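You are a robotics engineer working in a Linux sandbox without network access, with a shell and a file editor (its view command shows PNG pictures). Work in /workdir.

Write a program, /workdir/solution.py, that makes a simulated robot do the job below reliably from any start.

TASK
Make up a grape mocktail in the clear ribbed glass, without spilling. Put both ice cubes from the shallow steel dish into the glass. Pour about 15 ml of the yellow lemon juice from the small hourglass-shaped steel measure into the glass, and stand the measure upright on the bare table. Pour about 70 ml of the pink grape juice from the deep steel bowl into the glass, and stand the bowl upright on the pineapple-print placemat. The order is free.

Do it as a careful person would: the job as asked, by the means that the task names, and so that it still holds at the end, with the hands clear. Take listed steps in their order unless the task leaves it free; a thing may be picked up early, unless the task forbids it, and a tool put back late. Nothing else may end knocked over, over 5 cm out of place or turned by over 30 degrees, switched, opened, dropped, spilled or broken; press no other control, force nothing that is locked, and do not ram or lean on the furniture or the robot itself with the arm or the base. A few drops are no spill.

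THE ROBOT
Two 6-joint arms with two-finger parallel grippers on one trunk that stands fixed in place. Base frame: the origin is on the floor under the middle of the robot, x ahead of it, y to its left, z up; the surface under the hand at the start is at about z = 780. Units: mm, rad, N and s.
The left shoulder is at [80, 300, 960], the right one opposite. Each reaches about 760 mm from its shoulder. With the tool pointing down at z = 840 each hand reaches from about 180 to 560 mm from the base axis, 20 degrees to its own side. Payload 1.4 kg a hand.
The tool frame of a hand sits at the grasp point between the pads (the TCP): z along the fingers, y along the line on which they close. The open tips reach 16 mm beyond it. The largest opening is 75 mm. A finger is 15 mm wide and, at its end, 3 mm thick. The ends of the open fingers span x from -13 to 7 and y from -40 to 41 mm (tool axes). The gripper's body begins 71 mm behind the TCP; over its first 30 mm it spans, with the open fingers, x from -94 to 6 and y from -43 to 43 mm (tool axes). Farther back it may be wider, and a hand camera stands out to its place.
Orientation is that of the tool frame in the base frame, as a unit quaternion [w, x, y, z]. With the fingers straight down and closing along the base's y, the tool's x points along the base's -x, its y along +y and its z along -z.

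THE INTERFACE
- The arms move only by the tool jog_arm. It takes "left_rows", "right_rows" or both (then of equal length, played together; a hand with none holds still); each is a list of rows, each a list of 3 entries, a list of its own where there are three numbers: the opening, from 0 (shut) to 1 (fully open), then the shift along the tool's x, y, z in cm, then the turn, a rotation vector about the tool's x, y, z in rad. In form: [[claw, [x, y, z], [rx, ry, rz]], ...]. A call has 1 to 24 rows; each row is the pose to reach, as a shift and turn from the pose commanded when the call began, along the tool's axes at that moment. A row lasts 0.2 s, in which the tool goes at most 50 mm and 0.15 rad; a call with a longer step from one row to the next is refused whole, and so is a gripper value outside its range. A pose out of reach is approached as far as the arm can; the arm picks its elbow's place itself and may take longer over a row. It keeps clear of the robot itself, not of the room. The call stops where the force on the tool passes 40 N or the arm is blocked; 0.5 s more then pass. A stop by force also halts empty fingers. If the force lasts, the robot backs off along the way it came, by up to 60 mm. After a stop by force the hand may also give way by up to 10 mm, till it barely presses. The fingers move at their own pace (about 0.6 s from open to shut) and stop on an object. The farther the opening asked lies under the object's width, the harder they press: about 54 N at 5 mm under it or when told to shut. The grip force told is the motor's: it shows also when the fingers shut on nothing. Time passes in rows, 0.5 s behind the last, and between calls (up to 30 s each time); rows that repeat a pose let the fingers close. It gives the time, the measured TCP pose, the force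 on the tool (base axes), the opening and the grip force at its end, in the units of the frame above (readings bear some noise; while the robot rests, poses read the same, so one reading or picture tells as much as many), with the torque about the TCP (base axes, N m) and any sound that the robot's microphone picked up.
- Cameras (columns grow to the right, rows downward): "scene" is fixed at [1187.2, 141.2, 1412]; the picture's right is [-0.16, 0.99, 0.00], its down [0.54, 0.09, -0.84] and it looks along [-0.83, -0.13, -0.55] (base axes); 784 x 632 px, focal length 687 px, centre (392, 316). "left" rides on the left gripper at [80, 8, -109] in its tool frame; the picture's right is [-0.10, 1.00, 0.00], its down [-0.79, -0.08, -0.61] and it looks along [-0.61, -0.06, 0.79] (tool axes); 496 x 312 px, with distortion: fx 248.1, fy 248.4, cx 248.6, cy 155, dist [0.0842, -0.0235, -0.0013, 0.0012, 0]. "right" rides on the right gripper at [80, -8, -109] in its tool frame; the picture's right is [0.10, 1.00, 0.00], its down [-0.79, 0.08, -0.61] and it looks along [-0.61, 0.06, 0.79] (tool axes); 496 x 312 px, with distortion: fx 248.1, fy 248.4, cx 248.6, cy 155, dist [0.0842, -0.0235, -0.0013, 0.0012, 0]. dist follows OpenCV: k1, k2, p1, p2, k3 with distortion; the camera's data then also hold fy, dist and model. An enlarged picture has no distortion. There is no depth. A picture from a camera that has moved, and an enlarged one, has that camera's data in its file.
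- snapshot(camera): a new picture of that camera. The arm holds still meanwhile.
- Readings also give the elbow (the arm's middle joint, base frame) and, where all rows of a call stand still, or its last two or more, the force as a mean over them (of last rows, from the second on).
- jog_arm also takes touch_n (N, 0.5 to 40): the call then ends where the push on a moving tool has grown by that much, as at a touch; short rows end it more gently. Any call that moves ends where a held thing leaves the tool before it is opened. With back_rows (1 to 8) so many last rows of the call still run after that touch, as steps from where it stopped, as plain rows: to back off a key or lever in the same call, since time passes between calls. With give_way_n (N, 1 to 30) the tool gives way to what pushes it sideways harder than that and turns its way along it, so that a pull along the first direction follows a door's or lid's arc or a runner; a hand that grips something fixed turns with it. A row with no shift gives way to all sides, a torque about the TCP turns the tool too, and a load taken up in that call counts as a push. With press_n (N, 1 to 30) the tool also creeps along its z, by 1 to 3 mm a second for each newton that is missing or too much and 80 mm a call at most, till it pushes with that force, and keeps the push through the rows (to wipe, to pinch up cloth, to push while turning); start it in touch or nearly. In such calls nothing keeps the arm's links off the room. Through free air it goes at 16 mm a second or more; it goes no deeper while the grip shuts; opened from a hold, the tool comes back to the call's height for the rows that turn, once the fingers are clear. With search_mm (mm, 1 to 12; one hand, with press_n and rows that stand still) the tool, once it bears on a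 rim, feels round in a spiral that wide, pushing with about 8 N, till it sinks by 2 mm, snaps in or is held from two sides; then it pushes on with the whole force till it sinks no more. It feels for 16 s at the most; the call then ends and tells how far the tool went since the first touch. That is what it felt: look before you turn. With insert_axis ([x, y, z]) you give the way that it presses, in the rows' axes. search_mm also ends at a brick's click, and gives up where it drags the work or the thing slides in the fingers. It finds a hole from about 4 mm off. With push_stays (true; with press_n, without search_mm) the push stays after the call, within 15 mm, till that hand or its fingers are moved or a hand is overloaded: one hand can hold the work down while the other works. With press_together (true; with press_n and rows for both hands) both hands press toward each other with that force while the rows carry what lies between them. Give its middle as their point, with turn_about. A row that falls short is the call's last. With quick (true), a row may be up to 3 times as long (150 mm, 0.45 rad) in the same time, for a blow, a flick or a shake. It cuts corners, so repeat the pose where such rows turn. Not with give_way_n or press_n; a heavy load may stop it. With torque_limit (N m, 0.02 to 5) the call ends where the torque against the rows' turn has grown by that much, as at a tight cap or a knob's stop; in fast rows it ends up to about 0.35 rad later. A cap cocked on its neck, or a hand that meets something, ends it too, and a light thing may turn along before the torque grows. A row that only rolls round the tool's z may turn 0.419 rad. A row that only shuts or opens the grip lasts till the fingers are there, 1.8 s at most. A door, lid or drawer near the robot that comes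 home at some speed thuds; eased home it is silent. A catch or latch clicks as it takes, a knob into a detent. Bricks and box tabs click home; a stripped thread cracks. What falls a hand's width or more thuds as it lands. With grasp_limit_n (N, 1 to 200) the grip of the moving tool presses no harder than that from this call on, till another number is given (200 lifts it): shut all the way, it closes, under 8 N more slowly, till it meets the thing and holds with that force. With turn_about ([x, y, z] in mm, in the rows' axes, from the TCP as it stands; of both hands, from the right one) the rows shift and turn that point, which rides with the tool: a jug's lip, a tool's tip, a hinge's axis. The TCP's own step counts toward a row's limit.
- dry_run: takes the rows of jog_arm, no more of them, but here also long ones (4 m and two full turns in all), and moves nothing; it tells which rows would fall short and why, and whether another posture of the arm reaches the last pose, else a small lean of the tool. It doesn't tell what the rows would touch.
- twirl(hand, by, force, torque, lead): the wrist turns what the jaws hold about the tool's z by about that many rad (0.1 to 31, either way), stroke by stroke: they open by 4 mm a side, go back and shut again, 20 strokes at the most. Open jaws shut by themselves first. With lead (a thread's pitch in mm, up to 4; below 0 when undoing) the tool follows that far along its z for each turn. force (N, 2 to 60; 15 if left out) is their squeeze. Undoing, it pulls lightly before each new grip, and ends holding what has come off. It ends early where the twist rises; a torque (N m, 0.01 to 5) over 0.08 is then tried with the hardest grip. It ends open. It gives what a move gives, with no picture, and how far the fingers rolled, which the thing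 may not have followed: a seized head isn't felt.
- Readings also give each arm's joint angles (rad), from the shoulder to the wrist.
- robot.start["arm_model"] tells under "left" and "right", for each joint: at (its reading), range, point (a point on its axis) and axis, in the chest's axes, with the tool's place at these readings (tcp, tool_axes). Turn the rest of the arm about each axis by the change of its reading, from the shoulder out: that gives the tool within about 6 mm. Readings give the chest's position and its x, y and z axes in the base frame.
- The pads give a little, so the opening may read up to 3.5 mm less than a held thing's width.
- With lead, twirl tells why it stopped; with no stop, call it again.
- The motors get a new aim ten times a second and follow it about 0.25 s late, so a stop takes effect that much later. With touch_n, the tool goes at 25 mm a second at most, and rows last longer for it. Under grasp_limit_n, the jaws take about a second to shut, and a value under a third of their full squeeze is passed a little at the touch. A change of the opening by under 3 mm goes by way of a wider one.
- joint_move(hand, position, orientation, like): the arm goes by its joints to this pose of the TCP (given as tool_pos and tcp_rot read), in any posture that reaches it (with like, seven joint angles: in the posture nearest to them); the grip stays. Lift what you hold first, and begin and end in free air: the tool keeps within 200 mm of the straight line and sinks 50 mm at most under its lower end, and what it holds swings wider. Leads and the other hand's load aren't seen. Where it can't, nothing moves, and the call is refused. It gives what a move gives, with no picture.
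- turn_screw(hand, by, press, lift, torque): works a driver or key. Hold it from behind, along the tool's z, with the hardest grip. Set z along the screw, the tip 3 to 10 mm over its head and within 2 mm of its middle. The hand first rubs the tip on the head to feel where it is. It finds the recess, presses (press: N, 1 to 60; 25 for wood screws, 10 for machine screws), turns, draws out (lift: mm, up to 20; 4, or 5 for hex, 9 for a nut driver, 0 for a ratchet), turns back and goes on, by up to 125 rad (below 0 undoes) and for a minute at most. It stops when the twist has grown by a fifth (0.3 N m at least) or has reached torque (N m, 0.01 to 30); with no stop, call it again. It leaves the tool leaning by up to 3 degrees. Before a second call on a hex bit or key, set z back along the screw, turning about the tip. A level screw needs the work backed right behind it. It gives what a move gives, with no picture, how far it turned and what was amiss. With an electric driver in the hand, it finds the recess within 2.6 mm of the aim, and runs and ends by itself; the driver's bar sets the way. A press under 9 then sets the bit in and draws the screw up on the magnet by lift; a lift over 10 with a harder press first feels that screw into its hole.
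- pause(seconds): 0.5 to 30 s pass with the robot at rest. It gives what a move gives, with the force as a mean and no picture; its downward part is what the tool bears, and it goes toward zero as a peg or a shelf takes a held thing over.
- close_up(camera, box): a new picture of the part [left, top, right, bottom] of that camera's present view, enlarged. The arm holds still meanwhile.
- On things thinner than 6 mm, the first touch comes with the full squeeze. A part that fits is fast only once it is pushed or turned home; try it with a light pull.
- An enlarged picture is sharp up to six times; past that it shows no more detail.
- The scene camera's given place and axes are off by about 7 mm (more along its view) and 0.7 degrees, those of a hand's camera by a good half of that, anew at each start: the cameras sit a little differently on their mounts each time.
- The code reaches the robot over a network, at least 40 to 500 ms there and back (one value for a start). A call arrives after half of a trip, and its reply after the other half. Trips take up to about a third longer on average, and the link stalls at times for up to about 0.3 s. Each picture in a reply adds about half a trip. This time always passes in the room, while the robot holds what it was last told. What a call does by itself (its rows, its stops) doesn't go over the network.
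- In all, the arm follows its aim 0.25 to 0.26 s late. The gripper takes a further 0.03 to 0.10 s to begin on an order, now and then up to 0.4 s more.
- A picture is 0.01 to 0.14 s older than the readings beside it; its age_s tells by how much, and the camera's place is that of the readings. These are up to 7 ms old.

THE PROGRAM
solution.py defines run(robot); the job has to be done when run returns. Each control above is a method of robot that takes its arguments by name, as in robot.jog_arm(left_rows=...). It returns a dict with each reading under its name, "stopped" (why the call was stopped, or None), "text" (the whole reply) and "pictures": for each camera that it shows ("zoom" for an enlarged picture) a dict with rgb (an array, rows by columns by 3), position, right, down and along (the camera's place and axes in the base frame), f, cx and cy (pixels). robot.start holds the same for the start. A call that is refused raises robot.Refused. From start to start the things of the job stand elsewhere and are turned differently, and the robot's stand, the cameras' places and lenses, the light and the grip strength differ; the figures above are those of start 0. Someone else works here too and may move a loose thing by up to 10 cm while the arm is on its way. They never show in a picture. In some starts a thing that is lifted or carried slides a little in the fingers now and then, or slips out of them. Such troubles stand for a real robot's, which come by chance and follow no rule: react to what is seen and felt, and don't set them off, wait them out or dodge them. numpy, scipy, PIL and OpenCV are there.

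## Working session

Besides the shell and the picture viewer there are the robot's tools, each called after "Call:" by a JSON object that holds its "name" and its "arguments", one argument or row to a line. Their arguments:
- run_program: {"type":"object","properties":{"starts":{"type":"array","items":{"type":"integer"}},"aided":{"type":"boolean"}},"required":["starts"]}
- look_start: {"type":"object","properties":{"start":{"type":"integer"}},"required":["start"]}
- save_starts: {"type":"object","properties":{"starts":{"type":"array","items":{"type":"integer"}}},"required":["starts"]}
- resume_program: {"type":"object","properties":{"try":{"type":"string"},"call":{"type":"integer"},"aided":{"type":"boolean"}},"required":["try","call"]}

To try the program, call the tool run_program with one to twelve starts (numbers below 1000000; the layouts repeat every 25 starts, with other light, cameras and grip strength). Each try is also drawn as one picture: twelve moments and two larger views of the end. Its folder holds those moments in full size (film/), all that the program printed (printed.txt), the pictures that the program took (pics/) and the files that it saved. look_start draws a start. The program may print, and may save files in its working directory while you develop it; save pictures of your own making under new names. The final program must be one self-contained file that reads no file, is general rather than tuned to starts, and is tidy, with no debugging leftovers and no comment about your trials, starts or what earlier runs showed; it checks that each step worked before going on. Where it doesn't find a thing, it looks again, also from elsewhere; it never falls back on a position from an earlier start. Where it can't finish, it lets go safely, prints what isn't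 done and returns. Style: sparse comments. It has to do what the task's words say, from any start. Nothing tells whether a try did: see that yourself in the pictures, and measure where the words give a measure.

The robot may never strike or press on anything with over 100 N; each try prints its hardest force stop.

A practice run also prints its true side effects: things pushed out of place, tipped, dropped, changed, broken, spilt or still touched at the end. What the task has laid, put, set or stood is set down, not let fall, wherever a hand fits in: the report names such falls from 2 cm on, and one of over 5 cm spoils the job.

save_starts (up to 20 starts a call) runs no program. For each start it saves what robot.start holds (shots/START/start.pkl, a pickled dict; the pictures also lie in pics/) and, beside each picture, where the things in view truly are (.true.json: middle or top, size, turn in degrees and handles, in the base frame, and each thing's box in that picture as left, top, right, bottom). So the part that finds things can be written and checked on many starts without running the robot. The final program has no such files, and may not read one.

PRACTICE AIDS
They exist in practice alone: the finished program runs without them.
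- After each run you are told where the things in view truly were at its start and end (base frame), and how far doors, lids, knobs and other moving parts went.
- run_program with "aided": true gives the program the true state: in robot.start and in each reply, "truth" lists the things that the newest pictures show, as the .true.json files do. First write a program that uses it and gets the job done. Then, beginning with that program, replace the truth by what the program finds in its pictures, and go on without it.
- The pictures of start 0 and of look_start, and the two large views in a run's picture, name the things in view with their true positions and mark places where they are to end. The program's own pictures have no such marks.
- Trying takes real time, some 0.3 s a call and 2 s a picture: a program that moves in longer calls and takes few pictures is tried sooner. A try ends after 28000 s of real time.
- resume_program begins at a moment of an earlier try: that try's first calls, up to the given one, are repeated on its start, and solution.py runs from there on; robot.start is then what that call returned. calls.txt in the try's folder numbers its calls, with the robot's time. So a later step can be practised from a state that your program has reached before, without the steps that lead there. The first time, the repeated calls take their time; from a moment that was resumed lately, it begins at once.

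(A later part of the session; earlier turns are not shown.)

Call:
{"name": "run_program", "arguments": {
  "starts": [7,8,9,10,11,12,14,15,16,17],
  "aided": true
}}

```text
start 7: the program ran to its end; ended at 366 s after 252 calls; force stops 0; side effects: none; picture: runs/019_start7/film.png
truly, at the start (base frame, mm): ice cube middle [389.0, 147.0, 792.0], turned -104.0 degrees; ribbed glass middle [409.0, -108.0, 838.0], turned -79.0 degrees; ice cube middle [458.0, 95.0, 792.0], turned -3.0 degrees; spirit measure middle [485.0, -209.0, 824.0], turned 116.0 degrees; dark wooden table top [720.0, -50.0, 780.0], turned -90.0 degrees; steel bowl middle [654.0, -70.0, 812.0], turned 156.0 degrees; pineapple print placemat middle [698.0, -50.0, 781.0], its own corners [[518.0, 210.0, 781.0], [518.0, -310.0, 781.0], [878.0, -310.0, 781.0], [878.0, 210.0, 781.0]], 100% lying open; black grape middle [560.0, 341.0, 791.0], turned 67.0 degrees; black grape middle [565.0, 314.0, 790.0], turned -174.0 degrees; black grape middle [574.0, 290.0, 791.0], turned -83.0 degrees; ice dish middle [420.0, 120.0, 798.0], turned -90.0 degrees; black grape middle [578.0, 357.0, 790.0], turned 144.0 degrees; black grape middle [606.0, 286.0, 791.0], turned 39.0 degrees; black grape middle [607.0, 319.0, 791.0], turned 119.0 degrees; black grape middle [605.0, 345.0, 790.0], turned -19.0 degrees; grape dish middle [610.0, 325.0, 798.0], turned -90.0 degrees
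truly, at the end (base frame, mm): ice cube middle [412.0, -115.0, 818.0], turned -41.0 degrees; ribbed glass middle [409.0, -108.0, 838.0], turned -79.0 degrees; ice cube middle [401.0, -104.0, 836.0], turned 61.0 degrees; spirit measure middle [457.0, -193.0, 824.0], turned 109.0 degrees; steel bowl middle [654.0, -71.0, 812.0], turned 161.0 degrees; pineapple print placemat middle [698.0, -50.0, 781.0], its own corners [[518.0, 210.0, 781.0], [518.0, -310.0, 781.0], [878.0, -310.0, 781.0], [878.0, 210.0, 781.0]], 100% lying open; kitchen scale tare button middle [544.0, 515.0, 799.0], slid to -0.0 (shut 0.0, open 2.0); lemon half middle [575.0, -595.0, 813.0], turned -90.0 degrees; black grape middle [560.0, 341.0, 791.0], turned 67.0 degrees; sugar spoon middle [608.0, 438.0, 784.0], turned 2.0 degrees; black grape middle [578.0, 357.0, 790.0], turned 144.0 degrees; black grape middle [565.0, 314.0, 790.0], turned -174.0 degrees; black grape middle [600.0, 372.0, 790.0], turned 12.0 degrees; black grape middle [605.0, 345.0, 790.0], turned -19.0 degrees; kitchen scale middle [630.0, 570.0, 789.0], turned -90.0 degrees; black grape middle [574.0, 290.0, 791.0], turned -83.0 degrees
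truly, parts that move: kitchen scale tare button slides from 0 (shut) to 2 (open) mm: -0 at the start, -0 to -0 on the way, -0 at the end

start 8: the program ran to its end; ended at 370 s after 241 calls; force stops 0; side effects: none; picture: runs/019_start8/film.png
truly, at the start (base frame, mm): ice cube middle [339.0, 147.0, 792.0], turned -104.0 degrees; ribbed glass middle [396.0, -190.0, 838.0], turned -52.0 degrees; ice cube middle [408.0, 95.0, 792.0], turned -3.0 degrees; spirit measure middle [414.0, -367.0, 824.0], turned -162.0 degrees; dark wooden table top [670.0, -50.0, 780.0], turned -90.0 degrees; steel bowl middle [650.0, 79.0, 812.0], turned 97.0 degrees; pineapple print placemat middle [648.0, -50.0, 781.0], its own corners [[468.0, 210.0, 781.0], [468.0, -310.0, 781.0], [828.0, -310.0, 781.0], [828.0, 210.0, 781.0]], 100% lying open; black grape middle [515.0, 314.0, 790.0], turned -174.0 degrees; black grape middle [510.0, 341.0, 791.0], turned 67.0 degrees; black grape middle [524.0, 290.0, 791.0], turned -83.0 degrees; black grape middle [528.0, 357.0, 790.0], turned 144.0 degrees; black grape middle [556.0, 286.0, 791.0], turned 39.0 degrees; black grape middle [557.0, 319.0, 791.0], turned 119.0 degrees; grape dish middle [560.0, 325.0, 798.0], turned -90.0 degrees; black grape middle [555.0, 345.0, 790.0], turned -19.0 degrees; black grape middle [550.0, 372.0, 790.0], turned 12.0 degrees
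truly, at the end (base frame, mm): ribbed glass middle [396.0, -190.0, 838.0], turned -52.0 degrees; spirit measure middle [397.0, -369.0, 824.0], turned -163.0 degrees; dark wooden table top [670.0, -50.0, 780.0], turned -90.0 degrees; steel bowl middle [651.0, 81.0, 812.0], turned 119.0 degrees; pineapple print placemat middle [648.0, -50.0, 781.0], its own corners [[468.0, 210.0, 781.0], [468.0, -310.0, 781.0], [828.0, -310.0, 781.0], [828.0, 210.0, 781.0]], 100% lying open; lemon half middle [525.0, -595.0, 813.0], turned -90.0 degrees; sugar spoon middle [558.0, 438.0, 784.0], turned 2.0 degrees; black grape middle [510.0, 341.0, 791.0], turned 67.0 degrees; black grape middle [528.0, 357.0, 790.0], turned 144.0 degrees; black grape middle [550.0, 372.0, 790.0], turned 12.0 degrees; black grape middle [515.0, 314.0, 790.0], turned -174.0 degrees; black grape middle [555.0, 345.0, 790.0], turned -19.0 degrees; black grape middle [524.0, 290.0, 791.0], turned -83.0 degrees; black grape middle [582.0, 367.0, 791.0], turned -5.0 degrees; grape dish middle [560.0, 325.0, 798.0], turned -90.0 degrees; black grape middle [557.0, 319.0, 791.0], turned 119.0 degrees
truly, parts that move: kitchen scale tare button slides from 0 (shut) to 2 (open) mm: -0 at the start, -0 to -0 on the way, -0 at the end; blender speed dial turns from 0 (shut) to 120 (open) degrees: 0 at the start, 0 to 0 on the way, 0 at the end

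start 9: the program ran to its end; ended at 408 s after 267 calls; force stops 0; side effects: none; picture: runs/019_start9/film.png
truly, at the start (base frame, mm): ice cube middle [389.0, 147.0, 792.0], turned -104.0 degrees; ribbed glass middle [388.0, -141.0, 838.0], turned -57.0 degrees; ice cube middle [458.0, 95.0, 792.0], turned -3.0 degrees; spirit measure middle [516.0, -348.0, 824.0], turned 2.0 degrees; dark wooden table top [720.0, -50.0, 780.0], turned -90.0 degrees; steel bowl middle [647.0, 38.0, 812.0], turned 38.0 degrees; pineapple print placemat middle [698.0, -50.0, 781.0], its own corners [[518.0, 210.0, 781.0], [518.0, -310.0, 781.0], [878.0, -310.0, 781.0], [878.0, 210.0, 781.0]], 100% lying open; black grape middle [560.0, 341.0, 791.0], turned 67.0 degrees; black grape middle [565.0, 314.0, 790.0], turned -174.0 degrees; black grape middle [574.0, 290.0, 791.0], turned -83.0 degrees; ice dish middle [420.0, 120.0, 798.0], turned -90.0 degrees; black grape middle [578.0, 357.0, 790.0], turned 144.0 degrees; black grape middle [606.0, 286.0, 791.0], turned 39.0 degrees; black grape middle [607.0, 319.0, 791.0], turned 119.0 degrees; black grape middle [605.0, 345.0, 790.0], turned -19.0 degrees; grape dish middle [610.0, 325.0, 798.0], turned -90.0 degrees
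truly, at the end (base frame, mm): ribbed glass middle [388.0, -141.0, 838.0], turned -57.0 degrees; ice cube middle [383.0, -149.0, 835.0], turned -129.0 degrees; spirit measure middle [442.0, -378.0, 824.0], turned -14.0 degrees; dark wooden table top [720.0, -50.0, 780.0], turned -90.0 degrees; steel bowl middle [648.0, 41.0, 812.0], turned 43.0 degrees; pineapple print placemat middle [698.0, -50.0, 781.0], its own corners [[518.0, 210.0, 781.0], [518.0, -310.0, 781.0], [878.0, -310.0, 781.0], [878.0, 210.0, 781.0]], 100% lying open; kitchen scale tare button middle [544.0, 515.0, 799.0], slid to -0.0 (shut 0.0, open 2.0); lemon half middle [575.0, -595.0, 813.0], turned -90.0 degrees; black grape middle [560.0, 341.0, 791.0], turned 67.0 degrees; sugar spoon middle [608.0, 438.0, 784.0], turned 2.0 degrees; black grape middle [578.0, 357.0, 790.0], turned 144.0 degrees; black grape middle [565.0, 314.0, 790.0], turned -174.0 degrees; black grape middle [600.0, 372.0, 790.0], turned 12.0 degrees; black grape middle [605.0, 345.0, 790.0], turned -19.0 degrees; kitchen scale middle [630.0, 570.0, 789.0], turned -90.0 degrees; black grape middle [574.0, 290.0, 791.0], turned -83.0 degrees
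truly, parts that move: kitchen scale tare button slides from 0 (shut) to 2 (open) mm: -0 at the start, -0 to -0 on the way, -0 at the end

start 10: the program ran to its end; ended at 463 s after 265 calls; force stops 0; side effects: none; picture: runs/019_start10/film.png
truly, at the start (base frame, mm): ice cube middle [389.0, 147.0, 792.0], turned -104.0 degrees; ribbed glass middle [374.0, -122.0, 838.0], turned -9.0 degrees; ice cube middle [458.0, 95.0, 792.0], turned -3.0 degrees; spirit measure middle [379.0, -274.0, 824.0], turned -12.0 degrees; dark wooden table top [720.0, -50.0, 780.0], turned -90.0 degrees; steel bowl middle [728.0, -177.0, 812.0], turned 170.0 degrees; pineapple print placemat middle [698.0, -50.0, 781.0], its own corners [[518.0, 210.0, 781.0], [518.0, -310.0, 781.0], [878.0, -310.0, 781.0], [878.0, 210.0, 781.0]], 100% lying open; black grape middle [560.0, 341.0, 791.0], turned 67.0 degrees; black grape middle [565.0, 314.0, 790.0], turned -174.0 degrees; black grape middle [574.0, 290.0, 791.0], turned -83.0 degrees; ice dish middle [420.0, 120.0, 798.0], turned -90.0 degrees; black grape middle [578.0, 357.0, 790.0], turned 144.0 degrees; black grape middle [606.0, 286.0, 791.0], turned 39.0 degrees; black grape middle [607.0, 319.0, 791.0], turned 119.0 degrees; black grape middle [605.0, 345.0, 790.0], turned -19.0 degrees; grape dish middle [610.0, 325.0, 798.0], turned -90.0 degrees
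truly, at the end (base frame, mm): ribbed glass middle [374.0, -122.0, 838.0], turned -9.0 degrees; spirit measure middle [381.0, -273.0, 824.0], turned -7.0 degrees; dark wooden table top [720.0, -50.0, 780.0], turned -90.0 degrees; steel bowl middle [727.0, -174.0, 812.0], turned 174.0 degrees; pineapple print placemat middle [698.0, -50.0, 781.0], its own corners [[518.0, 210.0, 781.0], [518.0, -310.0, 781.0], [878.0, -310.0, 781.0], [878.0, 210.0, 781.0]], 100% lying open; lemon half middle [575.0, -595.0, 813.0], turned -90.0 degrees; lemon half middle [610.0, -665.0, 811.0], turned 10.0 degrees; lemon half middle [665.0, -600.0, 814.0], turned -40.0 degrees; mint sprig middle [564.0, -756.0, 799.0], turned -105.0 degrees; wooden board middle [630.0, -680.0, 788.0], turned -90.0 degrees; ice dish middle [421.0, 119.0, 798.0], turned -90.0 degrees
truly, parts that move: kitchen scale tare button slides from 0 (shut) to 2 (open) mm: -0 at the start, -0 to -0 on the way, -0 at the end; blender speed dial turns from 0 (shut) to 120 (open) degrees: 0 at the start, 0 to 0 on the way, 0 at the end
100 !! search the measure is not to be seen standing anywhere

start 11: the program ran to its end; ended at 434 s after 253 calls; force stops 0; side effects: none; picture: runs/019_start11/film.png
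truly, at the start (base frame, mm): ice cube middle [339.0, 197.0, 792.0], turned -104.0 degrees; ribbed glass middle [401.0, -112.0, 838.0], turned -57.0 degrees; ice cube middle [408.0, 145.0, 792.0], turned -3.0 degrees; spirit measure middle [419.0, -298.0, 824.0], turned 6.0 degrees; dark wooden table top [670.0, 0.0, 780.0], turned -90.0 degrees; steel bowl middle [765.0, 78.0, 812.0], turned -87.0 degrees; pineapple print placemat middle [648.0, 0.0, 781.0], its own corners [[468.0, 260.0, 781.0], [468.0, -260.0, 781.0], [828.0, -260.0, 781.0], [828.0, 260.0, 781.0]], 100% lying open; ice dish middle [370.0, 170.0, 798.0], turned -90.0 degrees; black grape middle [524.0, 340.0, 791.0], turned -83.0 degrees; black grape middle [515.0, 364.0, 790.0], turned -174.0 degrees; black grape middle [510.0, 391.0, 791.0], turned 67.0 degrees; black grape middle [556.0, 336.0, 791.0], turned 39.0 degrees; black grape middle [528.0, 407.0, 790.0], turned 144.0 degrees; black grape middle [557.0, 369.0, 791.0], turned 119.0 degrees; grape dish middle [560.0, 375.0, 798.0], turned -90.0 degrees; black grape middle [555.0, 395.0, 790.0], turned -19.0 degrees
truly, at the end (base frame, mm): ice cube middle [408.0, -115.0, 818.0], turned 70.0 degrees; ribbed glass middle [401.0, -112.0, 838.0], turned -57.0 degrees; ice cube middle [392.0, -116.0, 837.0], turned -178.0 degrees; spirit measure middle [389.0, -297.0, 824.0], turned 5.0 degrees; dark wooden table top [670.0, 0.0, 780.0], turned -90.0 degrees; steel bowl middle [734.0, 81.0, 812.0], turned -76.0 degrees; pineapple print placemat middle [648.0, 0.0, 781.0], its own corners [[468.0, 260.0, 781.0], [468.0, -260.0, 781.0], [828.0, -260.0, 781.0], [828.0, 260.0, 781.0]], 100% lying open; kitchen scale tare button middle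 [494.0, 565.0, 799.0], slid to -0.0 (shut 0.0, open 2.0); lemon half middle [525.0, -545.0, 813.0], turned -90.0 degrees; black grape middle [510.0, 391.0, 791.0], turned 67.0 degrees; black grape middle [528.0, 407.0, 790.0], turned 144.0 degrees; sugar spoon middle [558.0, 488.0, 784.0], turned 2.0 degrees; black grape middle [515.0, 364.0, 790.0], turned -174.0 degrees; black grape middle [550.0, 422.0, 790.0], turned 12.0 degrees; black grape middle [524.0, 340.0, 791.0], turned -83.0 degrees; black grape middle [555.0, 395.0, 790.0], turned -19.0 degrees
truly, parts that move: kitchen scale tare button slides from 0 (shut) to 2 (open) mm: -0 at the start, -0 to -0 on the way, -0 at the end; blender speed dial turns from 0 (shut) to 120 (open) degrees: 0 at the start, 0 to 0 on the way, 0 at the end; blender paddle turns from 0 (shut) to 180 (open) degrees: -0 at the start, -0 to -0 on the way, -0 at the end

start 12: the program ran to its end; ended at 358 s after 248 calls; force stops 0; side effects: none; picture: runs/019_start12/film.png
truly, at the start (base frame, mm): ice cube middle [389.0, 147.0, 792.0], turned -104.0 degrees; ribbed glass middle [400.0, -41.0, 838.0], turned 125.0 degrees; ice cube middle [458.0, 95.0, 792.0], turned -3.0 degrees; spirit measure middle [479.0, -172.0, 824.0], turned -126.0 degrees; dark wooden table top [720.0, -50.0, 780.0], turned -90.0 degrees; steel bowl middle [684.0, -154.0, 812.0], turned 110.0 degrees; pineapple print placemat middle [698.0, -50.0, 781.0], its own corners [[518.0, 210.0, 781.0], [518.0, -310.0, 781.0], [878.0, -310.0, 781.0], [878.0, 210.0, 781.0]], 100% lying open; black grape middle [560.0, 341.0, 791.0], turned 67.0 degrees; black grape middle [565.0, 314.0, 790.0], turned -174.0 degrees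; black grape middle [574.0, 290.0, 791.0], turned -83.0 degrees; ice dish middle [420.0, 120.0, 798.0], turned -90.0 degrees; black grape middle [578.0, 357.0, 790.0], turned 144.0 degrees; black grape middle [606.0, 286.0, 791.0], turned 39.0 degrees; black grape middle [607.0, 319.0, 791.0], turned 119.0 degrees; black grape middle [605.0, 345.0, 790.0], turned -19.0 degrees; grape dish middle [610.0, 325.0, 798.0], turned -90.0 degrees
truly, at the end (base frame, mm): ribbed glass middle [400.0, -41.0, 838.0], turned 125.0 degrees; spirit measure middle [465.0, -173.0, 824.0], turned -126.0 degrees; dark wooden table top [720.0, -50.0, 780.0], turned -90.0 degrees; steel bowl middle [685.0, -155.0, 812.0], turned 107.0 degrees; pineapple print placemat middle [698.0, -50.0, 781.0], its own corners [[518.0, 210.0, 781.0], [518.0, -310.0, 781.0], [878.0, -310.0, 781.0], [878.0, 210.0, 781.0]], 100% lying open; kitchen scale tare button middle [544.0, 515.0, 799.0], slid to -0.0 (shut 0.0, open 2.0); lemon half middle [575.0, -595.0, 813.0], turned -90.0 degrees; black grape middle [560.0, 341.0, 791.0], turned 67.0 degrees; sugar spoon middle [608.0, 438.0, 784.0], turned 2.0 degrees; black grape middle [578.0, 357.0, 790.0], turned 144.0 degrees; black grape middle [565.0, 314.0, 790.0], turned -174.0 degrees; black grape middle [600.0, 372.0, 790.0], turned 12.0 degrees; black grape middle [605.0, 345.0, 790.0], turned -19.0 degrees; kitchen scale middle [630.0, 570.0, 789.0], turned -90.0 degrees; black grape middle [574.0, 290.0, 791.0], turned -83.0 degrees; grape dish middle [610.0, 325.0, 798.0], turned -90.0 degrees
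truly, parts that move: kitchen scale tare button slides from 0 (shut) to 2 (open) mm: -0 at the start, -0 to -0 on the way, -0 at the end; left table drawer slides from 0 (shut) to 320 (open) mm: 0 at the start, 0 to 0 on the way, 0 at the end

start 14: the program ran to its end; ended at 382 s after 255 calls; force stops 0; side effects: none; picture: runs/019_start14/film.png
truly, at the start (base frame, mm): ice cube middle [389.0, 47.0, 792.0], turned -104.0 degrees; ribbed glass middle [366.0, -195.0, 838.0], turned 168.0 degrees; ice cube middle [458.0, -5.0, 792.0], turned -3.0 degrees; spirit measure middle [424.0, -412.0, 824.0], turned -36.0 degrees; dark wooden table top [720.0, -150.0, 780.0], turned -90.0 degrees; steel bowl middle [694.0, -16.0, 812.0], turned 108.0 degrees; pineapple print placemat middle [698.0, -150.0, 781.0], its own corners [[518.0, 110.0, 781.0], [518.0, -410.0, 781.0], [878.0, -410.0, 781.0], [878.0, 110.0, 781.0]], 100% lying open; kitchen scale tare button middle [544.0, 415.0, 799.0], slid to -0.0 (shut 0.0, open 2.0); black grape middle [578.0, 257.0, 790.0], turned 144.0 degrees; black grape middle [565.0, 214.0, 790.0], turned -174.0 degrees; sugar spoon middle [608.0, 338.0, 784.0], turned 2.0 degrees; black grape middle [600.0, 272.0, 790.0], turned 12.0 degrees; black grape middle [605.0, 245.0, 790.0], turned -19.0 degrees; grape dish middle [610.0, 225.0, 798.0], turned -90.0 degrees; black grape middle [607.0, 219.0, 791.0], turned 119.0 degrees; black grape middle [632.0, 267.0, 791.0], turned -5.0 degrees
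truly, at the end (base frame, mm): ice cube middle [359.0, -194.0, 818.0], turned -94.0 degrees; ribbed glass middle [366.0, -195.0, 838.0], turned 168.0 degrees; ice cube middle [374.0, -197.0, 836.0], turned 162.0 degrees; spirit measure middle [425.0, -414.0, 824.0], turned -43.0 degrees; dark wooden table top [720.0, -150.0, 780.0], turned -90.0 degrees; steel bowl middle [698.0, -14.0, 812.0], turned 109.0 degrees; pineapple print placemat middle [698.0, -150.0, 781.0], its own corners [[518.0, 110.0, 781.0], [518.0, -410.0, 781.0], [878.0, -410.0, 781.0], [878.0, 110.0, 781.0]], 100% lying open; kitchen scale tare button middle [544.0, 415.0, 799.0], slid to -0.0 (shut 0.0, open 2.0); kitchen scale middle [630.0, 470.0, 789.0], turned -90.0 degrees; lemon half middle [575.0, -695.0, 813.0], turned -90.0 degrees; sugar spoon middle [608.0, 338.0, 784.0], turned 2.0 degrees; lemon half middle [610.0, -765.0, 811.0], turned 10.0 degrees; lemon half middle [665.0, -700.0, 814.0], turned -40.0 degrees; grape dish middle [610.0, 225.0, 798.0], turned -90.0 degrees
truly, parts that move: kitchen scale tare button slides from 0 (shut) to 2 (open) mm: -0 at the start, -0 to -0 on the way, -0 at the end; blender speed dial turns from 0 (shut) to 120 (open) degrees: 0 at the start, 0 to 0 on the way, 0 at the end; blender paddle turns from 0 (shut) to 180 (open) degrees: -0 at the start, -0 to -0 on the way, -0 at the end

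start 15: the program ran to its end; ended at 427 s after 253 calls; force stops 0; side effects: none; picture: runs/019_start15/film.png
truly, at the start (base frame, mm): ice cube middle [389.0, 247.0, 792.0], turned -104.0 degrees; ribbed glass middle [410.0, 61.0, 838.0], turned -2.0 degrees; ice cube middle [458.0, 195.0, 792.0], turned -3.0 degrees; spirit measure middle [328.0, -111.0, 824.0], turned 32.0 degrees; dark wooden table top [720.0, 50.0, 780.0], turned -90.0 degrees; steel bowl middle [622.0, -80.0, 812.0], turned 149.0 degrees; pineapple print placemat middle [698.0, 50.0, 781.0], its own corners [[518.0, 310.0, 781.0], [518.0, -210.0, 781.0], [878.0, -210.0, 781.0], [878.0, 310.0, 781.0]], 100% lying open; ice dish middle [420.0, 220.0, 798.0], turned -90.0 degrees; left table drawer middle [457.0, 360.0, 679.0], slid to 0.0 (shut 0.0, open 320.0); black grape middle [606.0, 386.0, 791.0], turned 39.0 degrees; black grape middle [607.0, 419.0, 791.0], turned 119.0 degrees; grape dish middle [610.0, 425.0, 798.0], turned -90.0 degrees; black grape middle [605.0, 445.0, 790.0], turned -19.0 degrees; lemon half middle [575.0, -495.0, 813.0], turned -90.0 degrees; black grape middle [644.0, 381.0, 791.0], turned -145.0 degrees; black grape middle [636.0, 403.0, 790.0], turned -62.0 degrees
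truly, at the end (base frame, mm): ribbed glass middle [410.0, 61.0, 838.0], turned -2.0 degrees; ice cube middle [403.0, 60.0, 835.0], turned -21.0 degrees; spirit measure middle [342.0, -80.0, 824.0], turned 40.0 degrees; dark wooden table top [720.0, 50.0, 780.0], turned -90.0 degrees; steel bowl middle [625.0, -80.0, 812.0], turned 147.0 degrees; pineapple print placemat middle [698.0, 50.0, 781.0], its own corners [[518.0, 310.0, 781.0], [518.0, -210.0, 781.0], [878.0, -210.0, 781.0], [878.0, 310.0, 781.0]], 100% lying open; lemon half middle [575.0, -495.0, 813.0], turned -90.0 degrees; black grape middle [560.0, 441.0, 791.0], turned 67.0 degrees; kitchen scale tare button middle [544.0, 615.0, 799.0], slid to -0.0 (shut 0.0, open 2.0); black grape middle [565.0, 414.0, 790.0], turned -174.0 degrees; black grape middle [578.0, 457.0, 790.0], turned 144.0 degrees; black grape middle [574.0, 390.0, 791.0], turned -83.0 degrees; lemon half middle [610.0, -565.0, 811.0], turned 10.0 degrees; black grape middle [600.0, 472.0, 790.0], turned 12.0 degrees; sugar spoon middle [608.0, 538.0, 784.0], turned 2.0 degrees; mint sprig middle [564.0, -656.0, 799.0], turned -105.0 degrees
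truly, parts that move: left table drawer slides from 0 (shut) to 320 (open) mm: 0 at the start, 0 to 0 on the way, 0 at the end; kitchen scale tare button slides from 0 (shut) to 2 (open) mm: -0 at the start, -0 to -0 on the way, -0 at the end; right table drawer slides from 0 (shut) to 320 (open) mm: 0 at the start, 0 to 0 on the way, 0 at the end

start 16: the program ran to its end; ended at 410 s after 234 calls; force stops 0; side effects: none; picture: runs/019_start16/film.png
truly, at the start (base frame, mm): ice cube middle [379.0, -101.0, 792.0], turned -149.0 degrees; ribbed glass middle [206.0, -234.0, 838.0], turned -88.0 degrees; ice cube middle [391.0, -186.0, 792.0], turned -48.0 degrees; spirit measure middle [16.0, -500.0, 824.0], turned 58.0 degrees; dark wooden table top [474.0, -474.0, 780.0], turned -135.0 degrees; steel bowl middle [595.0, -421.0, 812.0], turned 52.0 degrees; pineapple print placemat middle [458.0, -458.0, 781.0], its own corners [[515.0, -147.0, 781.0], [147.0, -515.0, 781.0], [402.0, -769.0, 781.0], [769.0, -402.0, 781.0]], 100% lying open; ice dish middle [382.0, -141.0, 798.0], turned -135.0 degrees; black grape middle [611.0, -130.0, 791.0], turned -128.0 degrees; black grape middle [631.0, -156.0, 791.0], turned -6.0 degrees; black grape middle [654.0, -185.0, 791.0], turned 170.0 degrees; black grape middle [664.0, -165.0, 790.0], turned -107.0 degrees; black grape middle [655.0, -133.0, 791.0], turned 74.0 degrees; left table drawer middle [507.0, -68.0, 679.0], slid to 0.0 (shut 0.0, open 320.0); grape dish middle [661.0, -131.0, 798.0], turned -135.0 degrees; black grape middle [690.0, -169.0, 790.0], turned 5.0 degrees
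truly, at the end (base frame, mm): ribbed glass middle [206.0, -234.0, 838.0], turned -88.0 degrees; spirit measure middle [48.0, -528.0, 824.0], turned -104.0 degrees; dark wooden table top [474.0, -474.0, 780.0], turned -135.0 degrees; steel bowl middle [596.0, -422.0, 812.0], turned 36.0 degrees; pineapple print placemat middle [458.0, -458.0, 781.0], its own corners [[515.0, -147.0, 781.0], [147.0, -515.0, 781.0], [402.0, -769.0, 781.0], [769.0, -402.0, 781.0]], 100% lying open; ice dish middle [382.0, -141.0, 798.0], turned -135.0 degrees; black grape middle [611.0, -130.0, 791.0], turned -128.0 degrees; black grape middle [631.0, -156.0, 791.0], turned -6.0 degrees; black grape middle [622.0, -106.0, 790.0], turned 141.0 degrees; black grape middle [654.0, -185.0, 791.0], turned 170.0 degrees; black grape middle [655.0, -133.0, 791.0], turned 74.0 degrees; black grape middle [664.0, -165.0, 790.0], turned -107.0 degrees; black grape middle [637.0, -85.0, 791.0], turned 22.0 degrees; grape dish middle [661.0, -131.0, 798.0], turned -135.0 degrees; black grape middle [680.0, -141.0, 791.0], turned -89.0 degrees; black grape middle [690.0, -169.0, 790.0], turned 5.0 degrees
truly, parts that move: left table drawer slides from 0 (shut) to 320 (open) mm: 0 at the start, 0 to 0 on the way, 0 at the end; kitchen scale tare button slides from 0 (shut) to 2 (open) mm: -0 at the start, -0 to -0 on the way, -0 at the end; blender speed dial turns from 0 (shut) to 120 (open) degrees: 0 at the start, 0 to 0 on the way, 0 at the end; blender paddle turns from 0 (shut) to 180 (open) degrees: -0 at the start, -0 to -0 on the way, -0 at the end

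start 17: the program ran to its end; ended at 355 s after 249 calls; force stops 0; side effects: none; picture: runs/019_start17/film.png
truly, at the start (base frame, mm): ice cube middle [339.0, 97.0, 792.0], turned -104.0 degrees; ribbed glass middle [404.0, -105.0, 838.0], turned 12.0 degrees; ice cube middle [408.0, 45.0, 792.0], turned -3.0 degrees; spirit measure middle [307.0, -169.0, 824.0], turned -159.0 degrees; dark wooden table top [670.0, -100.0, 780.0], turned -90.0 degrees; steel bowl middle [719.0, -81.0, 812.0], turned 89.0 degrees; pineapple print placemat middle [648.0, -100.0, 781.0], its own corners [[468.0, 160.0, 781.0], [468.0, -360.0, 781.0], [828.0, -360.0, 781.0], [828.0, 160.0, 781.0]], 100% lying open; black grape middle [510.0, 291.0, 791.0], turned 67.0 degrees; black grape middle [515.0, 264.0, 790.0], turned -174.0 degrees; black grape middle [528.0, 307.0, 790.0], turned 144.0 degrees; black grape middle [524.0, 240.0, 791.0], turned -83.0 degrees; black grape middle [550.0, 322.0, 790.0], turned 12.0 degrees; black grape middle [555.0, 295.0, 790.0], turned -19.0 degrees; black grape middle [557.0, 269.0, 791.0], turned 119.0 degrees; grape dish middle [560.0, 275.0, 798.0], turned -90.0 degrees; black grape middle [556.0, 236.0, 791.0], turned 39.0 degrees
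truly, at the end (base frame, mm): ice cube middle [403.0, -112.0, 820.0], turned -105.0 degrees; ribbed glass middle [404.0, -105.0, 838.0], turned 12.0 degrees; ice cube middle [409.0, -98.0, 836.0], turned -33.0 degrees; spirit measure middle [306.0, -168.0, 824.0], turned -155.0 degrees; dark wooden table top [670.0, -100.0, 780.0], turned -90.0 degrees; steel bowl middle [719.0, -79.0, 812.0], turned 84.0 degrees; pineapple print placemat middle [648.0, -100.0, 781.0], its own corners [[468.0, 160.0, 781.0], [468.0, -360.0, 781.0], [828.0, -360.0, 781.0], [828.0, 160.0, 781.0]], 100% lying open; lemon half middle [525.0, -645.0, 813.0], turned -90.0 degrees; lemon half middle [560.0, -715.0, 811.0], turned 10.0 degrees; lemon half middle [615.0, -650.0, 814.0], turned -40.0 degrees; grape dish middle [560.0, 275.0, 798.0], turned -90.0 degrees; wooden board middle [580.0, -730.0, 788.0], turned -90.0 degrees; mint sprig middle [514.0, -806.0, 799.0], turned -105.0 degrees
truly, parts that move: kitchen scale tare button slides from 0 (shut) to 2 (open) mm: -0 at the start, -0 to -0 on the way, -0 at the end; blender speed dial turns from 0 (shut) to 120 (open) degrees: 0 at the start, 0 to 0 on the way, 0 at the end
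```

```bash
cd /workdir; ls; ls runs 2>/dev/null | tail -30; wc -l src/*.py; cat build.sh; cat dev/lg.sh
```

```text
build.sh
dev
exp
pics
runs
shots
solution.py
src
src_017
start0
view
014_start16
014_start2
015_start15
015_start22
015_start3
015_start41
015_start6
015_start8
016_start0
017_start0
017_start13
017_start5
018_start0
018_start1
018_start2
018_start3
018_start4
018_start5
018_start6
018_start7
019_start10
019_start11
019_start12
019_start14
019_start15
019_start16
019_start17
019_start7
019_start8
019_start9
  108 src/00_base.py
  115 src/05_things.py
  127 src/10_kin.py
  243 src/20_view.py
  156 src/30_find.py
  210 src/40_plan.py
  113 src/50_arm.py
  179 src/60_body.py
  118 src/70_scout.py
  331 src/80_job.py
 1700 total
#!/bin/bash
# usage: build.sh exp/eN.py [try call]
cd /workdir; cat src/*.py $1 exp/tape.py > solution.py
if [ -n "$2" ]; then echo "RESUME=('$2',$3)" >> solution.py; else echo "RESUME=()" >> solution.py; fi
#!/bin/bash
# lg.sh run from to
awk -v a=$2 -v b=$3 '$1>=a && $1<=b' /workdir/runs/$1/log.txt | grep -v "  fit [gimb]" | grep -v " locate " | sed 's/\.0\([],]\)/\1/g; s/  */ /g' | cut -c1-${4:-190}
```

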